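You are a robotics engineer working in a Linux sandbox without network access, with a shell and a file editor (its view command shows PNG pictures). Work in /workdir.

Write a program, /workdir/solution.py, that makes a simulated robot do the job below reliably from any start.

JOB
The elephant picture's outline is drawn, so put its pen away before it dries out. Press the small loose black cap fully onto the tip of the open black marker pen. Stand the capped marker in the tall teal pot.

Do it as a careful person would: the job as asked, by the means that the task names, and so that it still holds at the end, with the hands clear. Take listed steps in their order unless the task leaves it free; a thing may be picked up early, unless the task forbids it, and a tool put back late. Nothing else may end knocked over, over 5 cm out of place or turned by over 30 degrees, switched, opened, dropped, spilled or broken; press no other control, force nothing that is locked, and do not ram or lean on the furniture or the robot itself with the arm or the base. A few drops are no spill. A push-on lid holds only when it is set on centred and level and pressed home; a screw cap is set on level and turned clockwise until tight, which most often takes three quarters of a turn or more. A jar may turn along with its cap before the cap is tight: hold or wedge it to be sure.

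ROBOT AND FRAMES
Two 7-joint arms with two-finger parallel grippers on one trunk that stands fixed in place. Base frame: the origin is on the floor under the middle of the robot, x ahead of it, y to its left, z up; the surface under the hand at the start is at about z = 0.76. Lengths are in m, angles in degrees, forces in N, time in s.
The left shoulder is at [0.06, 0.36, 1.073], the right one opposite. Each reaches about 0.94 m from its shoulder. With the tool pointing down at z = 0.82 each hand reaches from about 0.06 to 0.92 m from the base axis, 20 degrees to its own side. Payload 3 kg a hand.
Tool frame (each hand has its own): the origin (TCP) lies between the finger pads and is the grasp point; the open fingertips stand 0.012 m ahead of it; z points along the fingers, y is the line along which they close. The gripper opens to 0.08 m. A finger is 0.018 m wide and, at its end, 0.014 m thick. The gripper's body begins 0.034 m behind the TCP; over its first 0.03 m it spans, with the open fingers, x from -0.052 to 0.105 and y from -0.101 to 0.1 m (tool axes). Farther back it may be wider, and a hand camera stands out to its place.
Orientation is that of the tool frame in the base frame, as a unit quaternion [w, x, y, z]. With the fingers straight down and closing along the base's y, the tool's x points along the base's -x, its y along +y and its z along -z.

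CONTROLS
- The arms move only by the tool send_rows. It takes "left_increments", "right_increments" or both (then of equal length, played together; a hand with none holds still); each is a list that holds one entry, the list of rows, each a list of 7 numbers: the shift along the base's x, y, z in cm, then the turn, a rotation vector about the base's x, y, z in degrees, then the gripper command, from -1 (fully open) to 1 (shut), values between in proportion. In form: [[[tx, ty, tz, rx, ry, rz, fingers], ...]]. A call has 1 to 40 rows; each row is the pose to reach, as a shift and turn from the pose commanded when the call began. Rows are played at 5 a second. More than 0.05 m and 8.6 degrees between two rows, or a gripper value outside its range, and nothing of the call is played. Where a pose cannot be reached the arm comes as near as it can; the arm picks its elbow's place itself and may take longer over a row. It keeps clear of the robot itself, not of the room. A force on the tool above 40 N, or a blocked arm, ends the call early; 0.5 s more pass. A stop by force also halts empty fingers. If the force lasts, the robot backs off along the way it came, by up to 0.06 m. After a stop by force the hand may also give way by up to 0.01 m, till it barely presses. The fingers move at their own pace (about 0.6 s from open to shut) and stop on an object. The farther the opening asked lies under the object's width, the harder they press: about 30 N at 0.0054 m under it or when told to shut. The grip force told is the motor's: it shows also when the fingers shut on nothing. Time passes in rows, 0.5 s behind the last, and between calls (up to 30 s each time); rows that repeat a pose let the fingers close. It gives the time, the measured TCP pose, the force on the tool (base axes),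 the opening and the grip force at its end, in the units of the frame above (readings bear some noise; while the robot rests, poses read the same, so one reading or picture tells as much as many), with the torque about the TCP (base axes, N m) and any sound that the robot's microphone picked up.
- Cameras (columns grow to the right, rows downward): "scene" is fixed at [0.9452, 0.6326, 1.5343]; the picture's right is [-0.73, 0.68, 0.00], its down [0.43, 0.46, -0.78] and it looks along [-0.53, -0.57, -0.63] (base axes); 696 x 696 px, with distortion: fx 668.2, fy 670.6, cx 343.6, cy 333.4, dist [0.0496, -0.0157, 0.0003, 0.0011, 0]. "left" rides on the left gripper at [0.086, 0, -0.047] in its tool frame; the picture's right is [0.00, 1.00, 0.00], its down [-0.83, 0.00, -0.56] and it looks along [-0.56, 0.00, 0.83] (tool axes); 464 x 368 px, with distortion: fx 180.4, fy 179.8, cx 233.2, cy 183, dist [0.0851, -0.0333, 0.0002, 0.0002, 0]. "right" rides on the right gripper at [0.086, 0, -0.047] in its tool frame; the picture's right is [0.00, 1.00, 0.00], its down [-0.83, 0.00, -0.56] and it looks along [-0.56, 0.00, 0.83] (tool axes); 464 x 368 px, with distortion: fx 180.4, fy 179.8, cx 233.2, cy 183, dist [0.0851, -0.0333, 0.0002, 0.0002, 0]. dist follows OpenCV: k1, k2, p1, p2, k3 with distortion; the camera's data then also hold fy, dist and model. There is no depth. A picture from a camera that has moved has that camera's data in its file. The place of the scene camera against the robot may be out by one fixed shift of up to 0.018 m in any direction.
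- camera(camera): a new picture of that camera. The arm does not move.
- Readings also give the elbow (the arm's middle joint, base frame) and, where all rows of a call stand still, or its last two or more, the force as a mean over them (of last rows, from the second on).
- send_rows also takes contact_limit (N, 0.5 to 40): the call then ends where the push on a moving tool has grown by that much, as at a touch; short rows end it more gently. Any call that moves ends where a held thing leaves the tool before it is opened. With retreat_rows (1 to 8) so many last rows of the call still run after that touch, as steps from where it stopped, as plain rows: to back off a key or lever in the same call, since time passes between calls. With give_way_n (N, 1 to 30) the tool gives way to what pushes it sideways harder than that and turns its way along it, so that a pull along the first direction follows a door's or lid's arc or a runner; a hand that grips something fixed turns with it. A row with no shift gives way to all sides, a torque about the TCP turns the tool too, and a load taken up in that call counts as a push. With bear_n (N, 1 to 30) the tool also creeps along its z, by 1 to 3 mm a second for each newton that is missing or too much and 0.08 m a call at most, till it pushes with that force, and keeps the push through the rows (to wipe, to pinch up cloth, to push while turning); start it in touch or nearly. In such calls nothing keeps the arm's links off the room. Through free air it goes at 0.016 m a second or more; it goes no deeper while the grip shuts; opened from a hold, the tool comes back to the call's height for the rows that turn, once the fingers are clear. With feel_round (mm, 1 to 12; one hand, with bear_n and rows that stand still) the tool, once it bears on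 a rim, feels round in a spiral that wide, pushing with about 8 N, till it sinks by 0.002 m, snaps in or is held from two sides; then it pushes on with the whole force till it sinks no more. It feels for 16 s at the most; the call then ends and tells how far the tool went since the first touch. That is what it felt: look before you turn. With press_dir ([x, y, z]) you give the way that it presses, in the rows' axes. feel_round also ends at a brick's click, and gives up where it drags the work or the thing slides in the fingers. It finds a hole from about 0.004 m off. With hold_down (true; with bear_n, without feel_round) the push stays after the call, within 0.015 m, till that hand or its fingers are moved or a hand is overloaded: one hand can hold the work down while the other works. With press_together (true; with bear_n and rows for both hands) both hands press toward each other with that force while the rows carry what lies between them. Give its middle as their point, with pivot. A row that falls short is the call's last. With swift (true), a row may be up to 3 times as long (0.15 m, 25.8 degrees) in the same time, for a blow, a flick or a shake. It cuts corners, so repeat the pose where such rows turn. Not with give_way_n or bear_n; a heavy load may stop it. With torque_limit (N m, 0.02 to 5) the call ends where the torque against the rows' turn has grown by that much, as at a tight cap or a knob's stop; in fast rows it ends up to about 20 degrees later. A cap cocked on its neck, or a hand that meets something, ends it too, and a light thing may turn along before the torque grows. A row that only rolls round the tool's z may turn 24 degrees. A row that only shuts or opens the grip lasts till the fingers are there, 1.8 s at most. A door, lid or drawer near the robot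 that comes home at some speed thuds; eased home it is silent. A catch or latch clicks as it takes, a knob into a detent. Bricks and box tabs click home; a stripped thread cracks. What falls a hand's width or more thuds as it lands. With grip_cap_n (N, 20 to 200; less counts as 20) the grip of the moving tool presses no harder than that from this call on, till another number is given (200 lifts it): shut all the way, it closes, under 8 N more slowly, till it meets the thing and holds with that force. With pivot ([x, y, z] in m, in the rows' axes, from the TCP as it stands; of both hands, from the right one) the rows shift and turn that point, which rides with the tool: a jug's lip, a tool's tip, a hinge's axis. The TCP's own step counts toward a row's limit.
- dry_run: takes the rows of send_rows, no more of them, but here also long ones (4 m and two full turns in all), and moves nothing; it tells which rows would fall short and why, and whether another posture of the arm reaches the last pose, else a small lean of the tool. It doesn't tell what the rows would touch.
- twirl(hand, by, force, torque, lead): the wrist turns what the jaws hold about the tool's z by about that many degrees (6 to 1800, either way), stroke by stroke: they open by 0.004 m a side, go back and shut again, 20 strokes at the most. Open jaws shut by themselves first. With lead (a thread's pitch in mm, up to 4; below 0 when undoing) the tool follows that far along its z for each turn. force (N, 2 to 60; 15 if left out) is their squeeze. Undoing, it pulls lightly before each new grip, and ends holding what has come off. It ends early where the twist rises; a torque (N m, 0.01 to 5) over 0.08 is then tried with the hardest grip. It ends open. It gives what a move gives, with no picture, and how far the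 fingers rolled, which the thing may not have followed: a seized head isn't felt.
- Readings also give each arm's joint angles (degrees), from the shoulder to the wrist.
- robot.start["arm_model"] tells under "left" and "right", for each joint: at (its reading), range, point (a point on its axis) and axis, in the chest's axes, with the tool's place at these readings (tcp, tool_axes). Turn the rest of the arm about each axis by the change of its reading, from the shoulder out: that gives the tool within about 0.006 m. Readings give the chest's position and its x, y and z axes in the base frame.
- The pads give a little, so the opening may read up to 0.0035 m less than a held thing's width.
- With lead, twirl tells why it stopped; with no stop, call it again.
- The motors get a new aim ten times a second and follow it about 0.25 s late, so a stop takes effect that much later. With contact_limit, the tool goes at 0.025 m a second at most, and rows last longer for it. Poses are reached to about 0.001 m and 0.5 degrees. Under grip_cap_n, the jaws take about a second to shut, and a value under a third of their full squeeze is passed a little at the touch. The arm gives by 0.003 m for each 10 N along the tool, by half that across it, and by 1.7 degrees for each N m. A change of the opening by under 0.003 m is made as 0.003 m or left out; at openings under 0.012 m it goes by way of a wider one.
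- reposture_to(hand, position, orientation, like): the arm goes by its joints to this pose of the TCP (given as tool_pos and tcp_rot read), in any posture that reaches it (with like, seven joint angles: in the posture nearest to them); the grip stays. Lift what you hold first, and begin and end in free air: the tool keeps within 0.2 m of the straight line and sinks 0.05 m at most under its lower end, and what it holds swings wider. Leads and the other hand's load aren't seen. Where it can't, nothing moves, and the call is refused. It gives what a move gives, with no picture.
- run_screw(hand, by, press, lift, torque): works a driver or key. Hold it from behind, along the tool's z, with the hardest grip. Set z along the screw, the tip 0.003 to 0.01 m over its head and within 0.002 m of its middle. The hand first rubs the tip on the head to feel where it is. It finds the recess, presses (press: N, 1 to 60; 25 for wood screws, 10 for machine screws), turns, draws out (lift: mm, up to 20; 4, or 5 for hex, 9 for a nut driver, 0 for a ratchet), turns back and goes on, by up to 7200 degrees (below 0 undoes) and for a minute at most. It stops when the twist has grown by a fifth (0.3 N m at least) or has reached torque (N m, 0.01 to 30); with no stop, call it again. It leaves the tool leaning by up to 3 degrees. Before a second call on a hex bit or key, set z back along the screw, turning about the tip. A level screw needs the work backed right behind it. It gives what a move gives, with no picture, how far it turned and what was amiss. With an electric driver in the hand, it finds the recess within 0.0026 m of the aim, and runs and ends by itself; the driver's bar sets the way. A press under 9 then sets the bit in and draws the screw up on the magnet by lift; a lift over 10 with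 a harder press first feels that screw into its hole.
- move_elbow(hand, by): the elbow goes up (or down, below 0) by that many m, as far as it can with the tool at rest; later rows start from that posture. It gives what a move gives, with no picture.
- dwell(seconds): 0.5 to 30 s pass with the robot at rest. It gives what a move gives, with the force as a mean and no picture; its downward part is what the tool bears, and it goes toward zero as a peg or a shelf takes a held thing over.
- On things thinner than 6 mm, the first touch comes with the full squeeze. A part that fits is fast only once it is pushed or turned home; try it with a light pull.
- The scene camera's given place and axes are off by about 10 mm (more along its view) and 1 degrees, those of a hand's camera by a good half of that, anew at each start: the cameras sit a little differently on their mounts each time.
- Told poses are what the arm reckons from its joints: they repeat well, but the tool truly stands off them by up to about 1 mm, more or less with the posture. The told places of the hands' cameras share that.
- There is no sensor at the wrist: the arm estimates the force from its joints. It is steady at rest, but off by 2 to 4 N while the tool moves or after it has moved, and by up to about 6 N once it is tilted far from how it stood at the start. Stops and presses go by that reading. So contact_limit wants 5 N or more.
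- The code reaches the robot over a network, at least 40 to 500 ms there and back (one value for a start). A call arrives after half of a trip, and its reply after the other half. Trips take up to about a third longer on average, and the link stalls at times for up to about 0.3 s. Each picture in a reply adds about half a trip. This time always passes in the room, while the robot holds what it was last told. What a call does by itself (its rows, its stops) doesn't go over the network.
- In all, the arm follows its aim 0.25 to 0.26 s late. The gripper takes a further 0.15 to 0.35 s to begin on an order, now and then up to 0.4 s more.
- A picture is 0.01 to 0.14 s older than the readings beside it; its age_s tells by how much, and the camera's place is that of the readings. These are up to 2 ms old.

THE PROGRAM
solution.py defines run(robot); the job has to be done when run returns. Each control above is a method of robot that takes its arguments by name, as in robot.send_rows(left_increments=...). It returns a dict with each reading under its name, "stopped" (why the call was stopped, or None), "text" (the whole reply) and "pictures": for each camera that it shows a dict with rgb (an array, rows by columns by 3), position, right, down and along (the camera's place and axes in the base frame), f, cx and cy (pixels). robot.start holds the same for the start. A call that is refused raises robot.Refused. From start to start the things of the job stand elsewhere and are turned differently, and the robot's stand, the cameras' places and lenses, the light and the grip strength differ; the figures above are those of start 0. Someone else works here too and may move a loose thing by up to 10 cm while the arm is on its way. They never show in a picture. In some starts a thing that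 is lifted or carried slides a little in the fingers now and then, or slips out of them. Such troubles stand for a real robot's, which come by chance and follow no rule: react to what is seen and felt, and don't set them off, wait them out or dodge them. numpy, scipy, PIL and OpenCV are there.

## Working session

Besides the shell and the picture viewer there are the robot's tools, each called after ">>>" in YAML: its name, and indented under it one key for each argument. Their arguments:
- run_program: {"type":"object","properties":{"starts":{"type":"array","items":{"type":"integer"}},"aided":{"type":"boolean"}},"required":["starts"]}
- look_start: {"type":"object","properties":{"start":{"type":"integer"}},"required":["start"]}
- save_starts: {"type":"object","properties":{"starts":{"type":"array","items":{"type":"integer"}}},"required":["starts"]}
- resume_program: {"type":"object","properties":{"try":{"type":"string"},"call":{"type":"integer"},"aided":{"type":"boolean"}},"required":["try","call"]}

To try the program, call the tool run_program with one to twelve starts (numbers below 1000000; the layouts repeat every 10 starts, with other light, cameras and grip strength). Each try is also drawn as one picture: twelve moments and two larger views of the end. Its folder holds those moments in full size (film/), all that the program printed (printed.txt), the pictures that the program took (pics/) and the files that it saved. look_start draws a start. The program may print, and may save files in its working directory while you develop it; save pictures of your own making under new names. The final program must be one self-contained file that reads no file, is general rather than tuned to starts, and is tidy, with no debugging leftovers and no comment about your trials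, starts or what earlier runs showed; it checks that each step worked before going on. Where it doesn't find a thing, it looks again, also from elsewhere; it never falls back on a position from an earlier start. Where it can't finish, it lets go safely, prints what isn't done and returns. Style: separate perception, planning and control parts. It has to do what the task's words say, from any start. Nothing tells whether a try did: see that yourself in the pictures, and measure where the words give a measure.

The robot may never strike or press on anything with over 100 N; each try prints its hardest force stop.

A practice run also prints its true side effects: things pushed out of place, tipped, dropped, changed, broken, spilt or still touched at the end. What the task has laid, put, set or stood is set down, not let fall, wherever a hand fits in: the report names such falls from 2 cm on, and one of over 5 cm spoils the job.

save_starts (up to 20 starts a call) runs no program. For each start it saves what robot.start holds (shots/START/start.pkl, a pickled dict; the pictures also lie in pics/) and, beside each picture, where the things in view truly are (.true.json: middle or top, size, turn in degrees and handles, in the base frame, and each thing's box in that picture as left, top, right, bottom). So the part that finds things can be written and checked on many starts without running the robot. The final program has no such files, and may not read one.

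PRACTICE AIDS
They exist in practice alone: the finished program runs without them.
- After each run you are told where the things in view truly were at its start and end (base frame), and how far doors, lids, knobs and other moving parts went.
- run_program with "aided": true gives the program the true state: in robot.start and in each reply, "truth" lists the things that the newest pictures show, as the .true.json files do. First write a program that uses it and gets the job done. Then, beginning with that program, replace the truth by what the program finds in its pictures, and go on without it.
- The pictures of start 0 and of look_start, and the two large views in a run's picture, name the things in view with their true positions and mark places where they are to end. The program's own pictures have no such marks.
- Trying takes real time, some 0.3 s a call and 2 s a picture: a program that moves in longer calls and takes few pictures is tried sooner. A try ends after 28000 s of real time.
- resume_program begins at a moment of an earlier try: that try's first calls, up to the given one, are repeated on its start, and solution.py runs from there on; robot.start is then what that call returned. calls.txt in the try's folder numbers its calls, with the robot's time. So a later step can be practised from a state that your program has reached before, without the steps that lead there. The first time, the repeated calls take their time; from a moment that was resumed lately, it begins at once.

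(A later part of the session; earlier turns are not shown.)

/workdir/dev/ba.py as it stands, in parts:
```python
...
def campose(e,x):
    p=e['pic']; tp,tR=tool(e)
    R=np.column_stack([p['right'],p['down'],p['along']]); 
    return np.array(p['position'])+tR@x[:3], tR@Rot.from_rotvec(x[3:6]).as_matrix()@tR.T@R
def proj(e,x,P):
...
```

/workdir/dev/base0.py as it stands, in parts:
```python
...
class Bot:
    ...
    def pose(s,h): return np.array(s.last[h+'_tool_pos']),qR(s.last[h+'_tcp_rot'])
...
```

View /tmp/m.png

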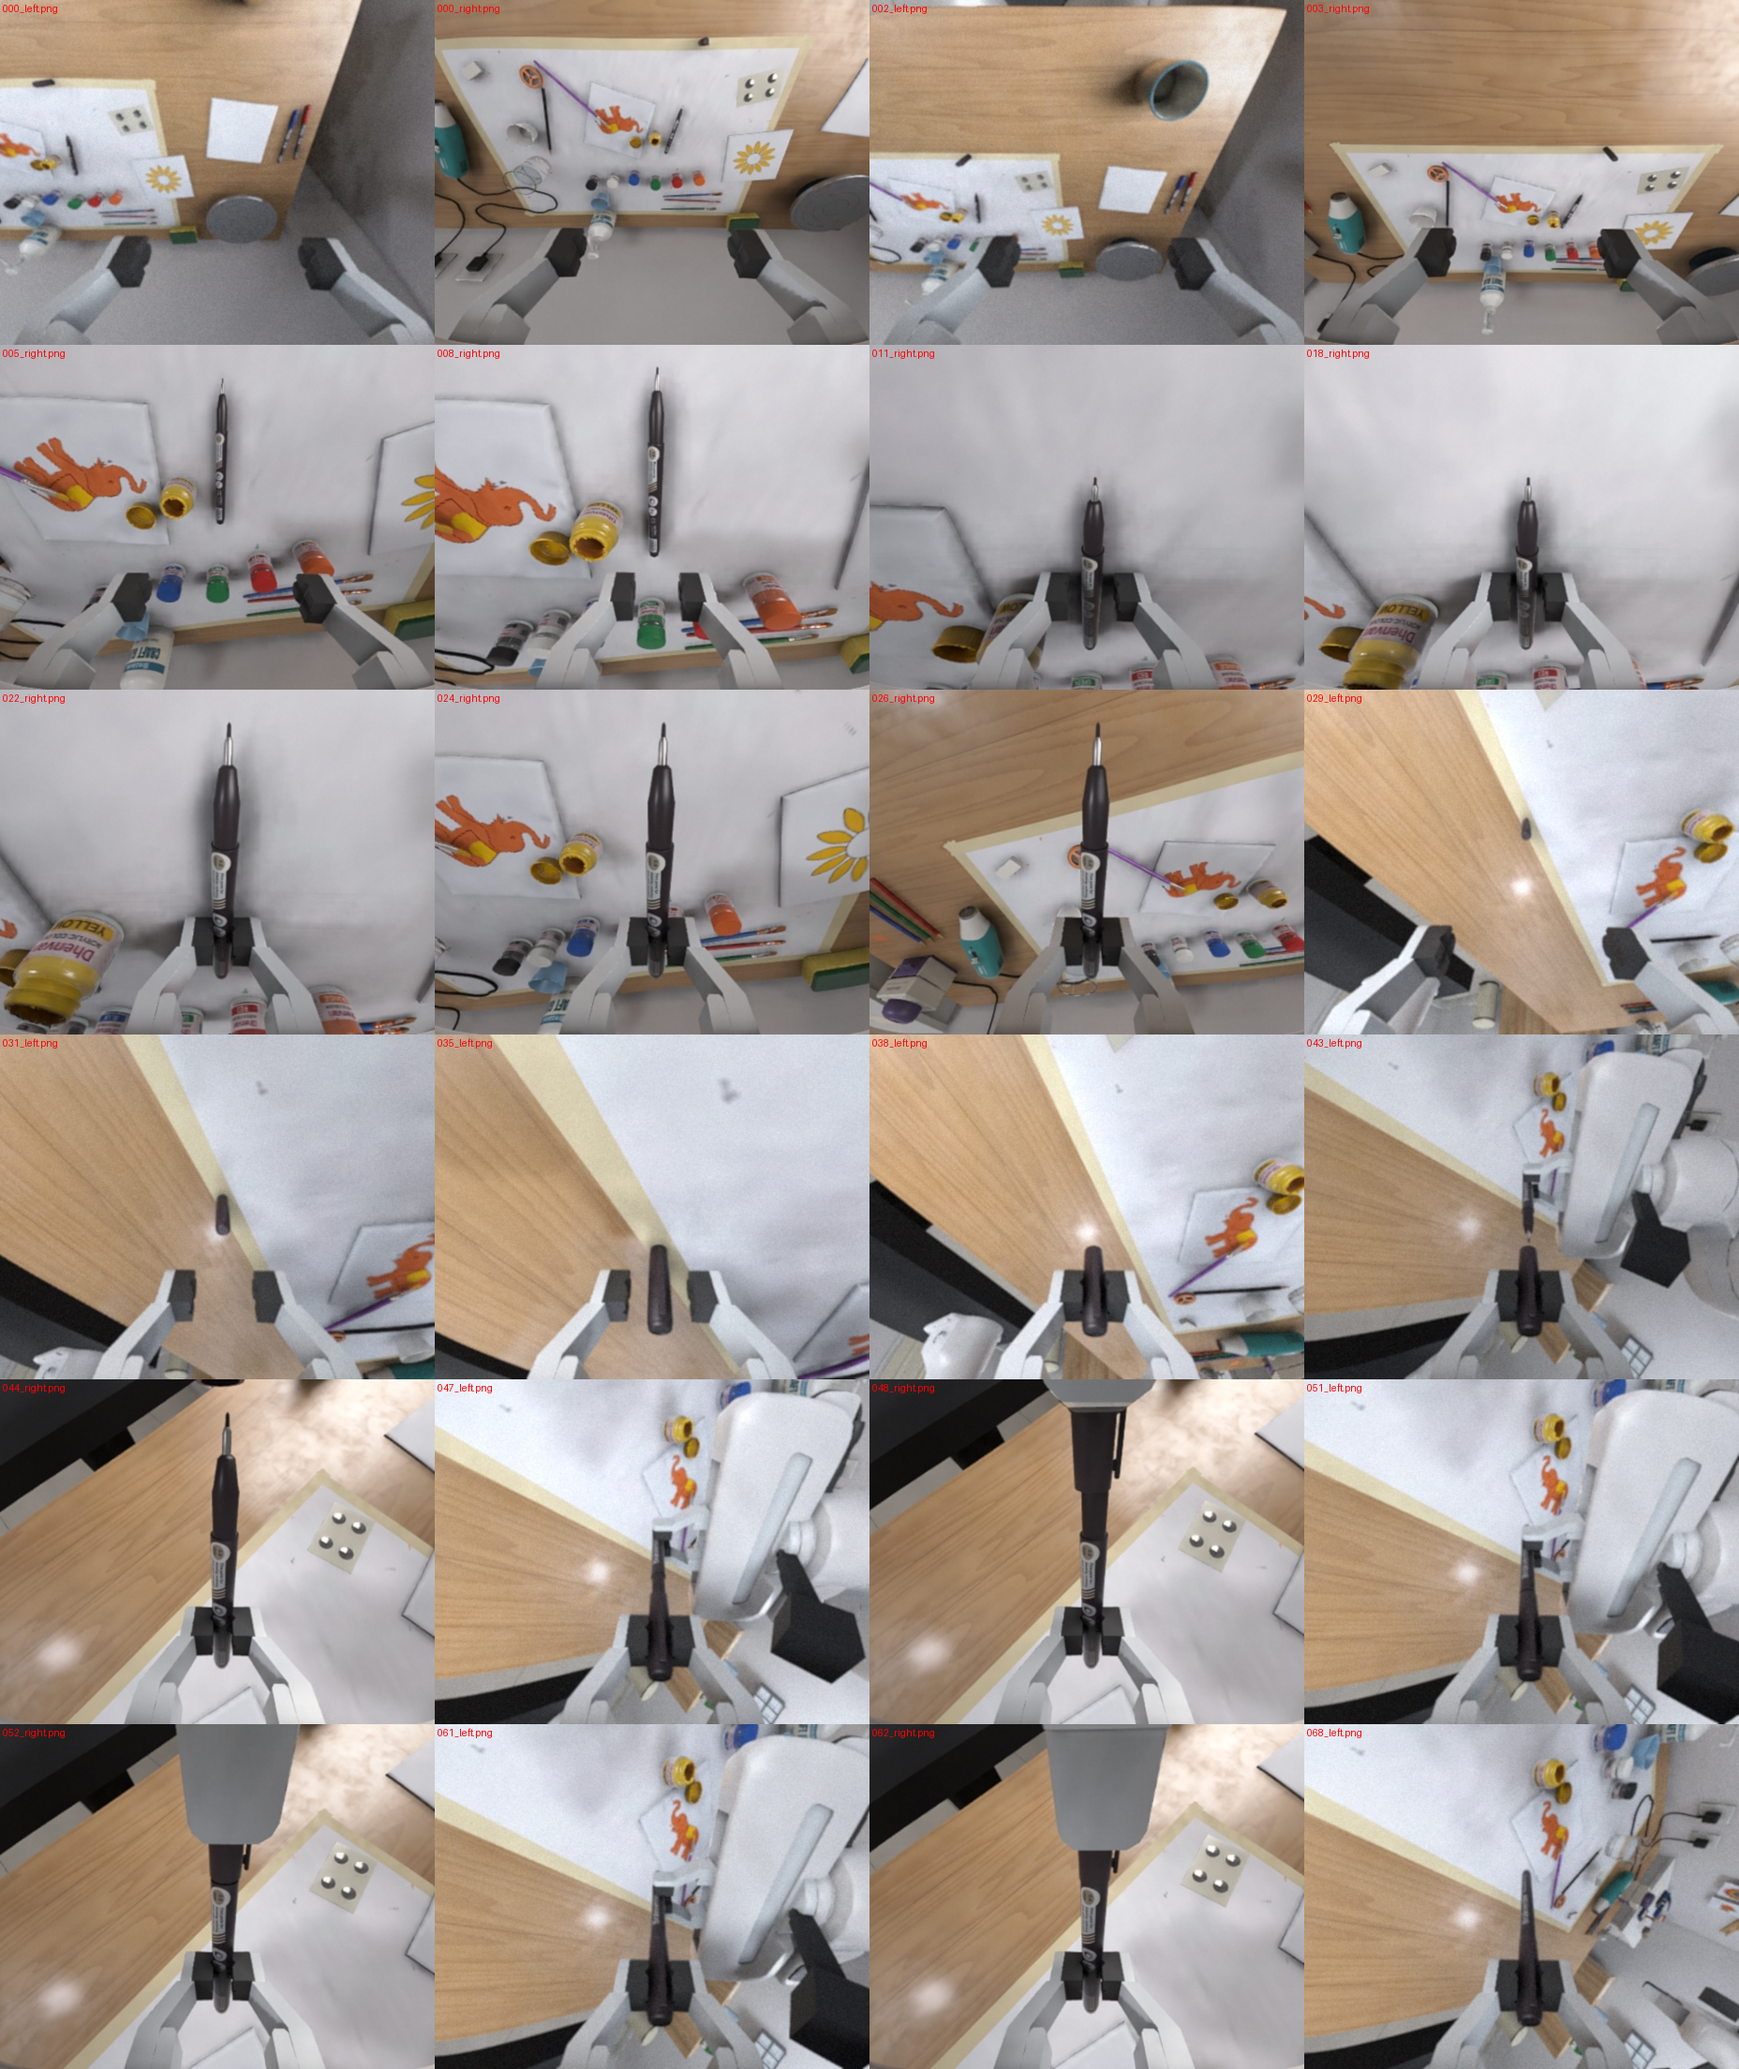

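```bash
mkdir -p /workdir/src && cd /workdir && cat > src/a_head.py <<'EOF'
"""Press the loose cap onto the open black marker and stand the marker in the teal pot.

The right hand holds the pen across its fingers, the left hand holds the cap along
them; the two are joined in the air and the left hand stands the marker in the pot.

Parts: geometry, perception, planning, control, the job.  Units: m, degrees, N.
"""
from dataclasses import dataclass
from itertools import product

import cv2
import numpy as np
from scipy.ndimage import map_coordinates
from scipy.optimize import least_squares
from scipy.spatial.transform import Rotation

MM = 0.001
TABLE = 0.76
UP = np.array([0.0, 0.0, 1.0])
HANDS = ("left", "right")
PEN_HAND, CAP_HAND = "right", "left"


# ======================================================================== geometry

def unit(v):
    v = np.asarray(v, float)
    return v / np.maximum(np.linalg.norm(v, axis=-1, keepdims=True), 1e-12)


def length(v):
    return float(np.linalg.norm(v))


def turn(rotvec):
    return Rotation.from_rotvec(np.array(rotvec, float), degrees=True).as_matrix()


def rotvec_of(matrix):
    return Rotation.from_matrix(matrix).as_rotvec(degrees=True)


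def angle_between(a, b):
    return float(np.degrees(np.arccos(np.clip(unit(a) @ unit(b), -1, 1))))


def swing(a, b):
    """The shortest turn, as a rotation vector, that takes direction a to b."""
    return unit(np.cross(a, b)) * angle_between(a, b)


def heading(azimuth, elevation=0.0):
    az, el = np.radians(azimuth), np.radians(elevation)
    return np.array([np.cos(az) * np.cos(el), np.sin(az) * np.cos(el), np.sin(el)])


def azimuth_of(v):
    return float(np.degrees(np.arctan2(v[1], v[0])))


def frame(z, x):
    """Axes with the given z, and x as near as can be to the given one."""
    z = unit(z)
    x = unit(x - z * (z @ x))
    return np.column_stack([x, np.cross(z, x), z])


def at_height(point, z):
    return np.array([point[0], point[1], z])


@dataclass
class Pose:
    p: np.ndarray
    R: np.ndarray

    def __mul__(self, other):
        return Pose(self.apply(other.p), self.R @ other.R)

    def apply(self, points):
        return points @ self.R.T + self.p

    def inverse(self):
        return Pose(-self.p @ self.R, self.R.T)

    def shifted(self, by):
        return Pose(self.p + by, self.R)

    def at_height(self, z):
        return Pose(at_height(self.p, z), self.R)


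@dataclass(frozen=True)
class Shape:
    """The dark body of a round thing: radii at stations along its axis."""
    name: str
    stations: tuple
    radii: tuple
    plain: tuple    # the stretch that bears no label
    front: float    # station of the tip, of the mouth or of the cap's top

    def radius(self, station):
        return np.interp(station, self.stations, self.radii)


def shape(name, profile, plain, front):
    stations, radii = np.array(profile).T * MM
    return Shape(name, tuple(stations), tuple(radii), tuple(np.array(plain) * MM), front * MM)


PEN = shape("pen", [(-65.5, 4.6), (-20, 5.2), (31, 5.3), (33, 4.5), (46, 4.4), (57, 2.5)],
            (33, 50), 65.5)
CAP = shape("cap", [(-21, 5.2), (21, 5.8)], (-16, 16), 21)
MARKER = shape("capped marker", [(-65.5, 4.6), (-20, 5.2), (31, 5.3), (33, 5.8), (74, 5.2)],
               (36, 68), 74)
POT_RADIUS, POT_HEIGHT = 37 * MM, 100 * MM


@dataclass
class Rod:
    """A shape in its place; the axis points to its front."""
    shape: Shape
    centre: np.ndarray
    axis: np.ndarray

    def point(self, station):
        return self.centre + np.multiply.outer(station, self.axis)

    def moved(self, pose):
        return Rod(self.shape, pose.apply(self.centre), pose.R @ self.axis)

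    @property
    def front(self):
        return self.point(self.shape.front)

    @property
    def upright(self):
        return abs(self.axis[2]) > 0.7


EOF
cat > src/b_view.py <<'EOF'
# ====================================================================== perception

def told_pose(picture):
    axes = np.column_stack([picture["right"], picture["down"], picture["along"]])
    return Pose(np.array(picture["position"], float), Rotation.from_matrix(axes).as_matrix())


def sample(layer, pixels):
    return map_coordinates(layer, [pixels[..., 1], pixels[..., 0]], order=1, mode="nearest")


class View:
    """A picture and the pose of its camera; from a hand, also the tool's pose and opening."""

    def __init__(self, picture, camera, tool=None, opening=None):
        self.camera, self.tool, self.opening = camera, tool, opening
        self.focal = np.array([picture["f"], picture.get("fy", picture["f"])])
        self.middle = np.array([picture["cx"], picture["cy"]])
        self.distortion = picture.get("dist", [0.0] * 5)
        self.rgb = cv2.GaussianBlur(picture["rgb"].astype(np.float32), (0, 0), 0.6)
        self.grey = self.rgb.mean(axis=2)
        self.log_grey = np.log(self.grey + 10)
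        self.log_peak = np.log(self.rgb.max(axis=2) + 10)

    def lens(self, local):
        """Pixels of points that are given in the camera's axes."""
        k1, k2, p1, p2 = self.distortion[:4]
        depth = np.maximum(local[..., 2], 1e-4)
        u, v = local[..., 0] / depth, local[..., 1] / depth
        r2 = np.minimum(u * u + v * v, 3.0)
        gain = 1 + k1 * r2 + k2 * r2 * r2
        bent = np.stack([u * gain + 2 * p1 * u * v + p2 * (r2 + 2 * u * u),
                         v * gain + 2 * p2 * u * v + p1 * (r2 + 2 * v * v)], axis=-1)
        return bent * self.focal + self.middle

    def project(self, points):
        return self.lens((points - self.camera.p) @ self.camera.R)

    def pixel_size(self, points):
        return ((points - self.camera.p) @ self.camera.R[:, 2]) / self.focal[0]

    def shows(self, points, margin=2):
        """Which points lie in the picture and are clear of the camera's own fingers."""
        pixels = self.project(points)
        size = np.array(self.grey.shape[::-1])
        seen = ((pixels >= margin) & (pixels <= size - 1 - margin)).all(axis=-1)
        if self.tool is None:
            return seen
        into_tool = self.tool.inverse()
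        eye = into_tool.apply(self.camera.p)
        rays = into_tool.apply(points) - eye
        crossing = eye + rays * ((9 * MM - eye[0]) / np.minimum(rays[..., :1], -1e-6))
        over_tips = crossing[..., 2] > 14 * MM
        far_side = crossing[..., 1] + 0.25 * (crossing[..., 1] - eye[1])
        in_gap = np.maximum(abs(crossing[..., 1]), abs(far_side)) < self.opening / 2 - 3 * MM
        return seen & (over_tips | in_gap)

    def edges(self, pixels, normals, reach):
        """The strongest step from dark to light along each normal, and its contrast."""
        steps = np.arange(-reach - 1, reach + 1.01, 0.25)
        profile = sample(self.grey, pixels[:, None] + normals[:, None] * steps[:, None])
        rise, steps = profile[:, 8:] - profile[:, :-8], steps[4:-4]
        best, height = steps[rise.argmax(axis=1)], rise.max(axis=1)
        weight = np.maximum(rise - 0.6 * height[:, None], 0) * (abs(steps - best[:, None]) < 1.6)
        offset = weight @ steps / np.maximum(weight.sum(axis=1), 1e-9)
        return pixels + normals * offset[:, None], height * (abs(best) < reach)


def image_normals(pixels, ahead, outside):
    """Unit normals of outlines that run from pixels to ahead, pointing toward outside."""
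    tangent = unit(ahead - pixels)
    outward = outside - pixels
    return unit(outward - tangent * (outward * tangent).sum(axis=-1, keepdims=True))


class HandCamera:
    """Finds where a hand's camera truly sits from the dark finger pads in its pictures."""

    # Outline of a pad in the tool's axes; y is counted from the pad's gripping face.
    PAD = np.array([[7.4, 2, 12], [7.4, 9.25, 12], [7.4, 9.22, -2.24],
                    [-7.4, 7.2, -4.24], [-7.4, 2, -4.24]]) * MM

    def __init__(self, picture, tool):
        self.told_mount = tool.inverse() * told_pose(picture)
        self.mount = self.told_mount

    def view(self, picture, opening):
        tool = told_pose(picture) * self.told_mount.inverse()
        return View(picture, tool * self.mount, tool, opening)

    def _pad_outline(self, view):
        corners = self.PAD + [0, view.opening / 2, 0]
        sides = np.repeat(np.diff(corners, axis=0), 5, axis=0)
        share = np.tile(np.linspace(0.2, 0.8, 5), len(corners) - 1)[:, None]
        points = np.repeat(corners[:-1], 5, axis=0) + sides * share
        mirror = np.array([1, -1, 1])
        points, sides = np.r_[points, points * mirror], np.r_[sides, -sides * mirror]
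        into_camera = self.mount.inverse()
        pixels = view.lens(into_camera.apply(points))
        tangent = unit(view.lens(into_camera.apply(points + 0.01 * sides)) - pixels)
        return points, pixels, np.column_stack([tangent[:, 1], -tangent[:, 0]])

    def _mount(self, change):
        return Pose(self.told_mount.p + change[:3] * MM, turn(change[3:]) @ self.told_mount.R)

    def calibrate(self, views):
        """Fit the mount to views of the empty hand; returns the share of the outline found."""
        self.mount = self.told_mount
        shifts = np.array(list(product(np.arange(-24, 25, 2.0), repeat=3)))
        contrast = 0
        for view in views:
            points, _, normals = self._pad_outline(view)
            pixels = view.lens((points - self.mount.p - shifts[:, None] * MM) @ self.mount.R)
            step = (sample(view.log_grey, pixels + 3 * normals)
                    - sample(view.log_grey, pixels - 3 * normals))
            contrast = contrast + np.clip(step, -0.5, 0.5).mean(axis=1)
        change = np.r_[shifts[np.argmax(contrast)], 0, 0, 0]
        for reach in (4, 3, 2):
            self.mount, found = self._mount(change), []
            for view in views:
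                points, pixels, normals = self._pad_outline(view)
                edges, height = view.edges(pixels, normals, reach)
                found.append((view, points[height > 12], edges[height > 12], normals[height > 12]))

            def misfit(x):
                into_camera = self._mount(x).inverse()
                return np.concatenate([((view.lens(into_camera.apply(points)) - edges) * normals)
                                       .sum(axis=1) for view, points, edges, normals in found])

            change = least_squares(lambda x: np.r_[soften(misfit(x), 0.4), x[3:] / 0.15],
                                   change).x
        self.mount = self._mount(change)
        for view in views:
            view.camera = view.tool * self.mount
        return np.sum(abs(misfit(change)) < 0.7) / (40 * len(views))


def soften(errors, scale):
    """Residuals whose squares make a Cauchy loss."""
    return np.sign(errors) * scale * np.sqrt(np.log1p((errors / scale) ** 2))


EOF
cat > dev/common.py <<'EOF'
import sys,pickle,importlib,numpy as np,cv2,glob,time
sys.path.insert(0,'/workdir')
def build(parts=None):
    src=''.join(open(f).read() for f in sorted(glob.glob('/workdir/src/[a-y]_*.py')))
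    import types
    m=types.ModuleType('S'); sys.modules['S']=m; exec(compile(src,'S','exec'),m.__dict__); return m
S=build()
from scipy.spatial.transform import Rotation as Rot
np.set_printoptions(precision=2,suppress=True,linewidth=200)
def toolpose(r,h):
    q=r[h+'_tcp_rot']; return S.Pose(np.array(r[h+'_tool_pos']),Rot.from_quat([*q[1:],q[0]]).as_matrix())
def load005(s,ncal=None):
    L=pickle.load(open(f'/workdir/runs/005_start{s}/log.pkl','rb')); st=pickle.load(open(f'/workdir/shots/{s}/start.pkl','rb'))
    cams={}
    for h in S.HANDS:
        c=cams[h]=S.HandCamera(st['pictures'][h],toolpose(st,h))
        V=[c.view(st['pictures'][h],st[h+'_opening'])]+[c.view(e['pic'],e['read'][h+'_opening']) for e in L if e['cam']==h and e['tag'] in (ncal or('survey','penhover','caphover'))]
        c.q=c.calibrate(V); c.first=V[0]
    for e in L:
        h=e['cam']; e['view']=cams[h].view(e['pic'],e['read'][h+'_opening']) if h!='scene' else S.View(e['pic'],S.told_pose(e['pic']))
    return L,cams,st
def trod(e,name,shape=None):
    c=[t for t in e['truth'] or [] if t['name']==name and (name!='marker cap' or t['centre'][1]<0.3 or t['centre'][2]>0.8) and (name!='marker pen' or t['centre'][1]<0.3 or t['centre'][2]>0.8)]
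    return c[0] if c else None
EOF
cat > dev/t1.py <<'EOF'
from common import *
for s in range(12):
    t=time.time(); L,c,st=load005(s); t=time.time()-t; L2,c2,_=load005(s,('survey',))
    for h in S.HANDS:
        f=lambda c:np.r_[(c.mount.p-c.told_mount.p)*1000,S.rotvec_of(c.mount.R@c.told_mount.R.T)]
        print(s,h,c[h].told_mount.p*1000,f(c[h]),round(c[h].q,2),'| diff',(f(c2[h])-f(c[h]))[:3],round(c2[h].q,2),round(t,1))
EOF
cd dev && python3 t1.py
```

```text
0 left [ 85.8   0.2 -47.6] [-4.23 -2.94  7.02  0.38 -0.01 -0.12] 0.98 | diff [-0.01 -0.18  0.02] 0.98 1.1
0 right [ 86.1  -0.6 -47.1] [-4.69 -1.34  1.89  0.22  0.01 -0.1 ] 0.94 | diff [-0.02 -0.05 -0.  ] 0.94 1.1
1 left [ 86.3  -0.2 -47.7] [-2.02  1.95 -3.82  0.13  0.01 -0.08] 0.94 | diff [-0.01 -0.04 -0.02] 0.96 1.0
1 right [ 85.6  -0.8 -46.9] [ 2.94  4.67 -1.55  0.03 -0.   -0.05] 0.95 | diff [ 0.01  0.07 -0.01] 0.96 1.0
2 left [ 85.7  -0.2 -47.5] [ 6.84 -1.47 -5.74 -0.05  0.02  0.05] 0.93 | diff [ 0.01 -0.07  0.01] 0.95 1.0
2 right [ 85.5    0.23 -47.3 ] [-0.82  0.63 11.1   0.05 -0.01 -0.01] 0.84 | diff [-0.09  0.04  0.01] 0.84 1.0
3 left [ 86.2  -0.4 -47.6] [-2.21  3.82  5.17  0.02  0.01  0.03] 0.98 | diff [-0.01 -0.08  0.01] 1.0 1.0
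3 right [ 85.   -0.4 -47.2] [ 2.52  1.26  4.95  0.21 -0.01 -0.07] 0.94 | diff [-0.01 -0.07  0.01] 0.94 1.0
4 left [ 85.4    0.13 -47.4 ] [ 4.87  0.83  2.94 -0.08 -0.    0.01] 0.96 | diff [-0.03  0.02  0.01] 1.0 0.8
4 right [ 86.1   0.5 -47.2] [-6.78  9.58  9.69 -0.33 -0.02  0.25] 0.89 | diff [ 0.12 -0.2  -0.05] 0.85 0.8
5 left [ 86.2  -0.1 -47.8] [-6.06 -2.13 12.91  0.01  0.01  0.02] 0.93 | diff [-0.02 -0.1   0.01] 0.92 0.9
5 right [ 85.3  -0.9 -47.2] [-8.97  1.86 14.35  0.25 -0.03 -0.01] 0.71 | diff [-0.   -0.25  0.02] 0.68 0.9
6 left [ 85.4   0.  -47.4] [-6.58  1.48 13.31 -0.09 -0.01  0.13] 0.81 | diff [ 0.15 -0.3  -0.08] 0.88 1.0
6 right [ 85.3   0.4 -47. ] [ 1.5  -0.47 -9.89 -0.02  0.01  0.05] 0.99 | diff [-0.03 -0.06 -0.01] 1.0 1.0
7 left [ 85.8   0.2 -47.4] [-13.07  -4.1   15.82   0.    -0.    -0.08] 0.91 | diff [ 0.03  0.1  -0.  ] 0.9 1.0
7 right [ 85.7  -0.8 -47. ] [-4.91  3.04  2.25  0.04 -0.   -0.04] 0.94 | diff [-0.    0.05 -0.01] 0.94 1.0
8 left [ 85.9  -0.5 -47.5] [-0.74 -4.52  0.05  0.24  0.01 -0.09] 0.93 | diff [ 0.04 -0.16 -0.01] 1.0 1.0
8 right [ 85.3  -0.1 -47.1] [-4.44 -1.69  4.51  0.11  0.   -0.15] 0.98 | diff [ 0.02  0.15 -0.  ] 1.0 1.0
9 left [ 85.7    0.27 -47.6 ] [-1.04  1.51 -3.84 -0.07  0.01  0.04] 0.94 | diff [-0.   -0.01  0.  ] 0.96 1.0
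9 right [ 84.9   0.5 -47.1] [-7.37  9.45 10.29  0.22 -0.02 -0.07] 0.93 | diff [ 0.01 -0.04 -0.01] 0.96 1.0
10 left [ 86.1  -0.1 -47.6] [ 0.09  6.63  0.03 -0.04  0.01  0.06] 0.96 | diff [-0.   -0.1   0.01] 1.0 1.0
10 right [ 85.7  -0.9 -47.1] [-4.49 -0.73  6.26 -0.2   0.    0.16] 0.98 | diff [ 0.02 -0.1  -0.  ] 1.0 1.0
11 left [ 85.5    0.1  -47.77] [-3.81  5.27  3.92  0.31  0.01 -0.11] 0.94 | diff [-0.02 -0.18 -0.03] 0.94 0.9
11 right [ 86.    1.2 -47.2] [ 5.39  0.24 -1.27 -0.03  0.    0.04] 0.96 | diff [-0.   -0.04 -0.  ] 0.98 0.9
```

```bash
cd /workdir/dev && cat > t2.py <<'EOF'
from common import *
for s in (0,5,9):
    L,c,st=load005(s)
    for h in S.HANDS:
        print(s,h,'start',c[h].told_mount.p*1000, S.rotvec_of(c[h].told_mount.R))
        for e in L:
            if e['cam']==h:
                m=toolpose(e['read'],h).inverse()*S.told_pose(e['pic']); print('    ',e['tag'],m.p*1000,S.rotvec_of(m.R@c[h].told_mount.R.T),np.round(e['pic'].get('age_s',0),2))
print(e['pic'].keys(), e['pic']['position'],e['pic']['right'])
EOF
python3 t2.py | cut -c1-90 | head -100
```

```text
0 left start [ 85.8   0.2 -47.6] [-26.75 -26.79  87.03]
     survey [ 85.71   0.3  -47.47] [-0.02  0.07 -0.01] 0.03
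     caphover [ 85.44  -0.54 -47.33] [-0.01 -0.17 -0.09] 0.03
     caphover [ 85.92  -0.45 -47.46] [ 0.02 -0.01 -0.04] 0.04
     capdown [ 85.63  -0.44 -47.78] [-0.09 -0.09 -0.08] 0.03
     caplift [ 85.82  -0.26 -47.55] [-0.02 -0.05  0.05] 0.03
     near [ 85.94  -0.08 -47.91] [-0.09  0.04 -0.04] 0.03
     touch [ 85.89  -0.07 -47.61] [ 0.03 -0.04  0.06] 0.02
     bead [ 85.73  -0.29 -47.56] [-0.01 -0.1  -0.08] 0.02
     home [ 85.37  -0.09 -47.52] [-0.05 -0.12 -0.06] 0.02
     carry [ 84.97  -0.12 -47.95] [-0.13 -0.04 -0.07] 0.02
     pothover [ 86.08  -0.39 -47.97] [ 0.05  0.01 -0.1 ] 0.02
     pothover [ 86.18  -0.16 -47.47] [-0.03 -0.07 -0.09] 0.03
     inpot [ 86.16  -0.15 -47.35] [-0.02 -0.08 -0.02] 0.04
     end [ 85.96  -0.14 -47.03] [ 0.14 -0.    0.08] 0.04
0 right start [ 86.1  -0.6 -47.1] [-26.76 -26.77  87.04]
     survey [ 85.71  -0.61 -46.97] [ 0.11  0.08 -0.01] 0.04
     penhover [ 85.67  -0.35 -47.37] [-0.02  0.   -0.04] 0.05
     penhover [ 85.73  -0.71 -47.16] [ 0.07 -0.04 -0.05] 0.03
     pendown [ 85.67  -0.48 -47.18] [ 0.11 -0.05  0.04] 0.04
     regrip [ 85.68  -0.74 -47.16] [ 0.03 -0.07  0.08] 0.04
     penheld [ 85.79  -0.57 -47.31] [ 0.1  -0.07 -0.02] 0.04
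     penlift [ 86.08  -0.99 -47.21] [-0.03 -0.04 -0.04] 0.05
     park [ 85.66  -0.65 -47.23] [0.13 0.06 0.08] 0.03
     near [ 85.37  -0.63 -47.19] [ 0.17 -0.05  0.05] 0.04
     touch [ 85.01  -0.53 -48.02] [0.11 0.08 0.04] 0.04
     bead [ 85.61  -0.71 -47.56] [ 0.06 -0.02  0.12] 0.04
     home [ 85.22  -0.84 -47.17] [ 0.04 -0.11  0.06] 0.04
5 left start [ 86.2  -0.1 -47.8] [-26.74 -26.86  87.12]
     survey [ 85.8  -0.3 -47.7] [-0.08  0.   -0.03] 0.03
     caphover [ 85.37  -0.22 -47.12] [-0.08 -0.08 -0.24] 0.05
     caphover [ 85.49  -0.14 -47.14] [-0.12  0.02 -0.11] 0.02
     capdown [ 85.53  -0.32 -47.66] [-0.15 -0.04  0.04] 0.03
     caplift [ 85.39  -0.02 -47.7 ] [-0.14 -0.05 -0.05] 0.05
     near [ 85.62   0.2  -47.29] [-0.05 -0.07  0.  ] 0.02
     touch [ 85.15   0.11 -47.52] [-0.1  -0.04 -0.16] 0.02
     bead [ 85.56  -0.08 -47.29] [-0.04 -0.08 -0.12] 0.02
5 right start [ 85.3  -0.9 -47.2] [-26.69 -26.81  87.1 ]
     survey [ 85.29  -0.69 -47.13] [-0.11 -0.12 -0.03] 0.03
     penhover [ 85.5   -0.64 -46.8 ] [ 0.1  -0.03 -0.04] 0.02
     penhover [ 84.89  -0.44 -46.97] [-0.06 -0.03  0.01] 0.02
     pendown [ 85.01  -0.16 -46.5 ] [-0.03  0.04  0.01] 0.02
     regrip [ 85.2   -0.47 -47.15] [ 0.   -0.11  0.04] 0.03
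     penheld [ 85.06  -0.78 -47.01] [-0.04 -0.02 -0.08] 0.04
     penlift [ 85.26  -0.62 -47.41] [-0.02 -0.1  -0.09] 0.02
     park [ 84.73  -0.92 -46.99] [ 0.03 -0.03  0.01] 0.04
     near [ 84.85  -0.16 -47.84] [-0.09 -0.03 -0.03] 0.03
     touch [ 84.83   0.   -47.74] [-0.05 -0.18  0.07] 0.03
     bead [ 84.71   0.14 -48.11] [-0.08 -0.03  0.1 ] 0.04
9 left start [ 85.7    0.27 -47.6 ] [-26.74 -26.88  87.06]
     survey [ 85.5  -0.5 -47.7] [ 0.04  0.02 -0.07] 0.05
     caphover [ 85.56   0.36 -47.46] [-0.13  0.02 -0.04] 0.04
     caphover [ 85.46   0.21 -47.53] [-0.11  0.01 -0.01] 0.02
     capdown [ 85.33  -0.31 -47.52] [-0.12  0.04 -0.15] 0.02
     caplift [ 85.53   0.08 -47.69] [-0.2  -0.01 -0.02] 0.03
     near [ 85.59   0.22 -47.05] [-0.12  0.11 -0.1 ] 0.05
     touch [ 85.59   0.32 -47.61] [-0.1   0.1  -0.11] 0.04
     bead [ 85.52   0.21 -47.58] [-0.12  0.11 -0.09] 0.06
     home [ 85.45   0.18 -47.69] [-0.18  0.09 -0.09] 0.03
     carry [ 85.19   0.57 -47.46] [-0.1   0.04  0.01] 0.03
     pothover [ 85.58  -0.12 -47.36] [ 0.02 -0.02 -0.03] 0.05
     pothover [ 85.66   0.   -47.5 ] [ 0.04 -0.04 -0.08] 0.06
     inpot [ 85.63  -0.5  -47.54] [-0.07 -0.03 -0.12] 0.04
     end [ 85.59  -0.35 -47.78] [-0.01 -0.01 -0.04] 0.04
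9 right start [ 84.9   0.5 -47.1] [-26.8  -26.84  87.04]
     survey [ 84.9   0.3 -47. ] [-0.01 -0.    0.02] 0.04
     penhover [ 85.2    0.49 -47.29] [ 0.01  0.01 -0.08] 0.03
     penhover [ 85.25   0.31 -47.19] [-0.03  0.01 -0.1 ] 0.03
     pendown [ 84.83   0.34 -46.95] [ 0.01 -0.02 -0.05] 0.03
     regrip [ 84.99   0.42 -47.32] [ 0.05  0.01 -0.03] 0.04
     penheld [ 84.96   0.32 -47.22] [ 0.05  0.09 -0.01] 0.03
     penlift [ 85.04   0.63 -47.06] [0.05 0.02 0.  ] 0.02
     park [ 85.18   0.49 -47.12] [0.07 0.02 0.01] 0.06
     near [ 85.26   1.1  -47.39] [-0.01  0.04  0.14] 0.03
     touch [ 85.43   0.58 -47.86] [ 0.13  0.08 -0.01] 0.03
     bead [ 85.25   0.61 -47.64] [-0.02 -0.03  0.03] 0.03
     home [ 85.33   0.8  -47.37] [-0.06  0.05  0.09] 0.05
dict_keys(['position', 'right', 'down', 'along', 'f', 'cx', 'cy', 'fy', 'dist', 'model', '
```

```bash
cd /workdir && cat > src/c_rod.py <<'EOF'
def flank_points(eye, rod, stations, sides):
    """Where the rod's silhouette touches it, as seen from eye, and the outward directions."""
    middles = rod.point(stations)
    radii = rod.shape.radius(stations)[:, None]
    to_eye = (eye - rod.centre) - rod.axis * ((eye - rod.centre) @ rod.axis)
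    across = np.cross(rod.axis, unit(to_eye))
    sine = np.minimum(radii / max(length(to_eye), 1e-6), 0.9)
    outward = sides[:, None] * across * np.sqrt(1 - sine ** 2) + unit(to_eye) * sine
    return middles + radii * outward, outward


def end_points(eye, rod, ends):
    """The outermost points of the rod's ends (-1 rear, 1 front), as seen from eye."""
    stations = np.where(ends > 0, rod.shape.stations[-1], rod.shape.stations[0])
    middles = rod.point(stations)
    to_eye = eye - middles
    along = to_eye @ rod.axis
    toward = unit(to_eye - np.outer(along, rod.axis))
    reach = 0.85 * rod.shape.radius(stations) * -np.sign(along * ends)
    return middles + reach[:, None] * toward


class Outline:
    """The edges that one view shows of a rod, looked for near the given pose."""

    def __init__(self, view, rod, reach, span):
        first, last = rod.shape.stations[0], rod.shape.stations[-1]
        stations = np.arange(max(first + 3 * MM, span[0]), min(last - 1.5 * MM, span[1]), 2 * MM)
        self.view = view
        self.stations, self.sides = np.tile(stations, 2), np.repeat([-1.0, 1.0], len(stations))
        self.ends = np.array([end for end, station in ((-1.0, first), (1.0, last))
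                              if span[0] <= station <= span[1]])
        flanks, outward = flank_points(view.camera.p, rod, self.stations, self.sides)
        tips = end_points(view.camera.p, rod, self.ends)
        across = unit(np.cross(rod.axis, rod.centre - view.camera.p))
        points = np.r_[flanks, tips]
        outside = np.r_[flanks + MM * outward, tips + MM * np.outer(self.ends, rod.axis)]
        ahead = np.r_[flanks + MM * rod.axis, tips + MM * across]
        pixels = view.project(points)
        self.normals = image_normals(pixels, view.project(ahead), view.project(outside))
        width = 2 * max(rod.shape.radii) / float(view.pixel_size(rod.centre))
        self.edges, height = view.edges(pixels, self.normals, min(reach, 0.7 * width + 1))
        self.seen = view.shows(points, margin=3)
        self.found = self.seen & (height > 10)
        self.weights = self.found * np.r_[np.ones(len(flanks)), np.full(len(tips), 2.0)]

    def misfit(self, rod):
        eye = self.view.camera.p
        points = np.r_[flank_points(eye, rod, self.stations, self.sides)[0],
                       end_points(eye, rod, self.ends)]
        return ((self.view.project(points) - self.edges) * self.normals).sum(axis=1)


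def fit_rod(views, guess, prior, reaches=(5, 3, 2), span=(-1, 1)):
    """Fit a rod's pose to its edges.  prior(rod) gives further residuals, in deviations.

    Returns the rod and, for each view, the share of its outline that lies on an edge.
    """
    tilts = frame(guess.axis, np.eye(3)[np.argmin(abs(guess.axis))])[:, :2]

    def rod_at(x):
        return Rod(guess.shape, guess.centre + x[:3] * MM,
                   unit(guess.axis + tilts @ np.radians(x[3:])))

    def residuals(x):
        rod = rod_at(x)
        return np.concatenate([soften(o.misfit(rod), 0.15 * reach + 0.3) * o.weights
                               for o in outlines] + [prior(rod), x / 30])

    x = np.zeros(5)
    for reach in reaches:
        outlines = [Outline(view, rod_at(x), reach, span) for view in views]
        x = least_squares(residuals, x, max_nfev=25).x
    rod = rod_at(x)
    return rod, [np.sum(o.found & (abs(o.misfit(rod)) < 1.5)) / max(o.seen.sum(), 12)
                 for o in outlines]


def resting_height(shape_, upright):
    return TABLE + (-shape_.stations[0] if upright else max(shape_.radii))


def on_table(rod):
    """Prior for a rod that lies or stands on the table, or on something flat on it."""
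    rise = (rod.centre[2] - resting_height(rod.shape, rod.upright)) / (1.5 * MM)
    lean = rod.axis[:2] if rod.upright else [rod.axis[2], 0.0]
    return np.r_[rise, np.degrees(lean) / 0.5]


def rod_scores(view, shape_, centres, axes):
    """How well the view bears out a dark rod at each of the poses, from 0 to 1."""
    first, last = shape_.stations[0], shape_.stations[-1]
    stations = np.linspace(first + 5 * MM, last - 4 * MM, 12 if last - first > 0.06 else 5)
    plain = (stations >= shape_.plain[0]) & (stations <= shape_.plain[1])
    sight = unit(centres - view.camera.p)
    across = unit(np.cross(axes, sight))[:, None]
    middles = centres[:, None] + stations[:, None] * axes[:, None]
    radii = shape_.radius(stations)[:, None]
    blur = 1.5 * view.pixel_size(centres)[:, None, None] + 1.5 * MM

    def read(layer, points):
        return sample(layer, view.project(points))

    def contrast(light, dark):
        return np.clip((light - dark) / 0.7, 0, 1)

    core = np.stack([read(view.log_peak, middles + k * radii * across) for k in (-0.55, 0, 0.55)])
    dark = np.where(plain, np.maximum(core[0], core[2]), core.min(axis=0))
    beside = [read(view.log_grey, middles + k * (radii + blur) * across) for k in (-1, 1)]
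    flanks = 0.5 * (contrast(np.minimum(*beside), dark) + contrast(np.mean(beside, axis=0), dark))
    seen = view.shows(middles)
    flanks = flanks * seen
    body = flanks.sum(axis=1) / np.maximum(seen.sum(axis=1), 0.8 * len(stations))
    neck = flanks[:, plain].mean(axis=1)

    tone = np.median(dark, axis=1)
    lengthwise = np.cross(sight, across[:, 0])
    lengthwise *= np.sign((lengthwise * axes).sum(axis=1, keepdims=True))
    slant = abs((sight * axes).sum(axis=1, keepdims=True))
    ends = []
    for sign, station in ((-1, first), (1, shape_.front)):
        past = slant * shape_.radius(station) + blur[:, 0] + 1.5 * MM
        point = centres + station * axes + sign * past * lengthwise
        ends.append(np.where(view.shows(point), contrast(read(view.log_grey, point), tone), 0.6))
    return body * np.sqrt(neck) * (0.3 + 0.7 * np.minimum(*ends))


def dark_spots(view, height, near, radius):
    """Points of a level grid at which the view shows something dark and narrow."""
    steps = np.arange(-radius, radius, 2.5 * MM)
    x, y = np.meshgrid(near[0] + steps, near[1] + steps)
    points = np.stack([x, y, np.full_like(x, height)], axis=-1)
    level = sample(view.log_peak, view.project(points))
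    darkness = cv2.morphologyEx(level, cv2.MORPH_BLACKHAT, np.ones((15, 15), np.uint8))
    ridge = level <= cv2.blur(level, (5, 5))
    rays = unit(points - view.camera.p)
    sharp = (view.pixel_size(points) < 2.8 * MM) & (rays[..., 2] < -0.45)
    within = np.hypot(x - near[0], y - near[1]) < radius
    return points[(darkness > 0.45) & ridge & sharp & within & view.shows(points)]


def find_rods(view, shape_, near, radius, limit=4):
    """The likeliest poses of a shape on the table around a point, as (score, rod), best first."""
    ways = [heading(a) for a in np.arange(0, 180, 10) if shape_ is CAP] or \
           [heading(a) for a in np.arange(0, 360, 3)]
    groups = [(False, np.array(ways))] + [(True, -UP[None])] * (shape_ is CAP)
    centres, axes, scores = [], [], []
    for upright, ways in groups:
        spots = dark_spots(view, resting_height(shape_, upright), near, radius)
        for start in range(0, len(spots), 200):
            some = spots[start:start + 200]
            axis = np.tile(ways, (len(some), 1))
            centre = np.repeat(some, len(ways), axis=0) - np.mean(shape_.plain) * axis
            tail = view.project(centre + np.multiply.outer([-0.3, 0.0], axis) * shape_.front)
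            neck = sample(view.log_peak, view.project(centre + shape_.plain[0] * axis))
            keep = neck < sample(view.log_peak, view.project(np.repeat(some, len(ways), axis=0))) + 0.5
            centres.append(centre[keep])
            axes.append(axis[keep])
            scores.append(rod_scores(view, shape_, centre[keep], axis[keep]))
    found = []
    if scores:
        centres, axes, scores = map(np.concatenate, (centres, axes, scores))
        while len(found) < limit and scores.size and scores.max() > 0.15:
            best = np.argmax(scores)
            found.append((float(scores[best]), Rod(shape_, centres[best], axes[best])))
            scores[np.linalg.norm(centres - centres[best], axis=1) < 0.03] = 0
    return found


EOF
cat > dev/t3.py <<'EOF'
from common import *
def truthrod(e,shape,capxy):
    if shape is S.PEN:
        t=trod(e,'marker pen')
        return t and S.Rod(shape,np.array(t['centre']),S.heading(t['yaw']+90))
    return S.Rod(shape,np.array([*capxy,0.781]),-S.UP)
for s in range(12):
    L,c,st=load005(s); P=np.array(trod(L[1],'marker pen')['centre']); C=(P+[-0.173,0.039,0])[:2]
    for e in [dict(view=c['right'].first,tag='start',cam='right',truth=L[1]['truth'])]+L:
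        for shape in (S.PEN,S.CAP):
            if e['tag'] in('start','survey') or e['tag']==shape.name+'hover':
                t=time.time(); F=S.find_rods(e['view'],shape,[0.6,0],0.6); t=time.time()-t
                T=truthrod(e,shape,C) or truthrod(L[1],shape,C)
                ok=[(round(sc,2),np.round((r.centre-T.centre)*1000).astype(int)[:2].tolist(),round(S.angle_between(r.axis,T.axis))) for sc,r in F if np.linalg.norm(r.centre-T.centre)<0.02]
                no=[(round(sc,2),np.round(r.centre[:2],2).tolist()) for sc,r in F if np.linalg.norm(r.centre-T.centre)>=0.02]
                print(s,e['tag'],e['cam'][0],shape.name,ok,'|',no[:2],'%.1fs'%t)
EOF
cd dev && python3 t3.py > /tmp/o.txt; head -40 /tmp/o.txt
```

```text
0 start r pen [(0.55, [2, -2], 0)] | [(0.88, [0.72, -0.38]), (0.79, [0.75, -0.39])] 0.3s
0 start r cap [(0.66, [2, -3], 0)] | [(0.26, [0.77, -0.09]), (0.26, [0.9, -0.32])] 0.1s
0 survey l pen [(0.77, [2, 3], 0)] | [(0.27, [0.77, -0.09])] 0.6s
0 survey l cap [(0.93, [0, 2], 0)] | [(0.2, [0.44, 0.37]), (0.2, [0.71, -0.07])] 0.2s
0 survey r pen [(0.74, [-1, -4], 3)] | [(0.72, [0.7, -0.38]), (0.6, [0.74, -0.39])] 0.4s
0 survey r cap [(0.89, [2, 0], 0)] | [(0.36, [0.77, -0.09]), (0.23, [0.89, -0.31])] 0.1s
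0 penhover r pen [(0.66, [0, 3], 3)] | [(0.23, [0.79, -0.09])] 0.4s
0 penhover r pen [(0.78, [5, -2], 0)] | [(0.27, [0.82, 0.06]), (0.24, [0.79, -0.09])] 0.3s
0 caphover l cap [(0.44, [0, 0], 0)] | [(0.35, [0.31, -0.0]), (0.29, [0.31, 0.03])] 0.1s
0 caphover l cap [(0.9, [0, 0], 0)] | [] 0.2s
1 start r pen [(0.37, [5, -3], 0)] | [(0.7, [0.74, -0.45]), (0.59, [0.71, -0.44])] 0.3s
1 start r cap [(0.48, [2, 1], 0)] | [(0.3, [0.9, -0.37]), (0.2, [0.78, -0.15])] 0.1s
1 survey l pen [(0.62, [2, 2], 0)] | [(0.16, [0.56, -0.08])] 0.4s
1 survey l cap [(0.53, [-8, 13], 0)] | [(0.99, [0.58, -0.1]), (0.29, [0.54, 0.35])] 0.2s
1 survey r pen [(0.49, [5, -3], 0)] | [(0.6, [0.71, -0.43]), (0.5, [0.75, -0.45])] 0.3s
1 survey r cap [(0.64, [0, -2], 0)] | [(0.18, [0.77, -0.14]), (0.16, [0.76, -0.45])] 0.1s
1 penhover r pen [(0.64, [5, -1], 0)] | [(0.25, [0.79, -0.14])] 0.6s
1 penhover r pen [(0.66, [4, -3], 3)] | [(0.3, [0.81, 0.01]), (0.2, [0.79, -0.14])] 0.3s
1 caphover l cap [(0.32, [0, 1], 0)] | [(0.3, [0.31, -0.03]), (0.24, [0.3, 0.01])] 0.1s
1 caphover l cap [(0.65, [2, 6], 0)] | [] 0.1s
2 start r pen [(0.67, [2, -3], 0)] | [(0.74, [0.76, -0.38]), (0.47, [0.8, -0.4])] 0.2s
2 start r cap [(0.36, [-8, -9], 0)] | [(0.64, [0.63, -0.03]), (0.2, [0.71, 0.07])] 0.1s
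2 survey l pen [] | [(0.69, [0.75, -0.37]), (0.25, [0.71, -0.35])] 0.3s
2 survey l cap [(0.71, [-5, 8], 0)] | [(1.0, [0.63, -0.05]), (0.47, [0.55, 0.21])] 0.1s
2 survey r pen [(0.79, [2, -3], 0)] | [(0.9, [0.75, -0.38]), (0.6, [0.78, -0.39])] 0.3s
2 survey r cap [(0.7, [-8, -7], 0)] | [(1.0, [0.63, -0.03]), (0.41, [0.82, -0.09])] 0.1s
2 penhover r pen [(0.81, [5, -1], 0)] | [(0.5, [0.84, -0.09]), (0.21, [0.75, -0.07])] 0.4s
2 penhover r pen [(0.8, [5, -1], 0)] | [(0.49, [0.84, -0.09])] 0.4s
2 caphover l cap [(0.39, [0, -2], 0)] | [] 0.1s
2 caphover l cap [] | [(0.72, [0.61, -0.06])] 0.1s
3 start r pen [(0.39, [4, -3], 3)] | [(0.45, [0.72, -0.43]), (0.31, [0.75, -0.44])] 0.3s
3 start r cap [(0.41, [0, -4], 0)] | [] 0.1s
3 survey l pen [(0.96, [2, 4], 0)] | [(0.38, [0.77, -0.13]), (0.24, [0.57, -0.08])] 0.4s
3 survey l cap [(0.66, [-3, 13], 0)] | [(1.0, [0.58, -0.1]), (0.28, [0.74, -0.12])] 0.1s
3 survey r pen [(0.55, [2, -1], 0)] | [(0.59, [0.73, -0.43]), (0.44, [0.7, -0.43])] 0.3s
3 survey r cap [(0.63, [-3, -2], 0)] | [(0.18, [0.76, -0.14]), (0.17, [0.59, -0.08])] 0.1s
3 penhover r pen [(0.74, [5, -1], 0)] | [(0.35, [0.79, -0.14]), (0.19, [0.85, 0.01])] 0.3s
3 penhover r pen [(0.82, [5, -1], 0)] | [(0.33, [0.84, 0.01]), (0.31, [0.81, 0.01])] 0.3s
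3 caphover l cap [(0.33, [0, -4], 0)] | [(0.3, [0.31, -0.01])] 0.1s
3 caphover l cap [(0.92, [2, 3], 0)] | [] 0.1s
```

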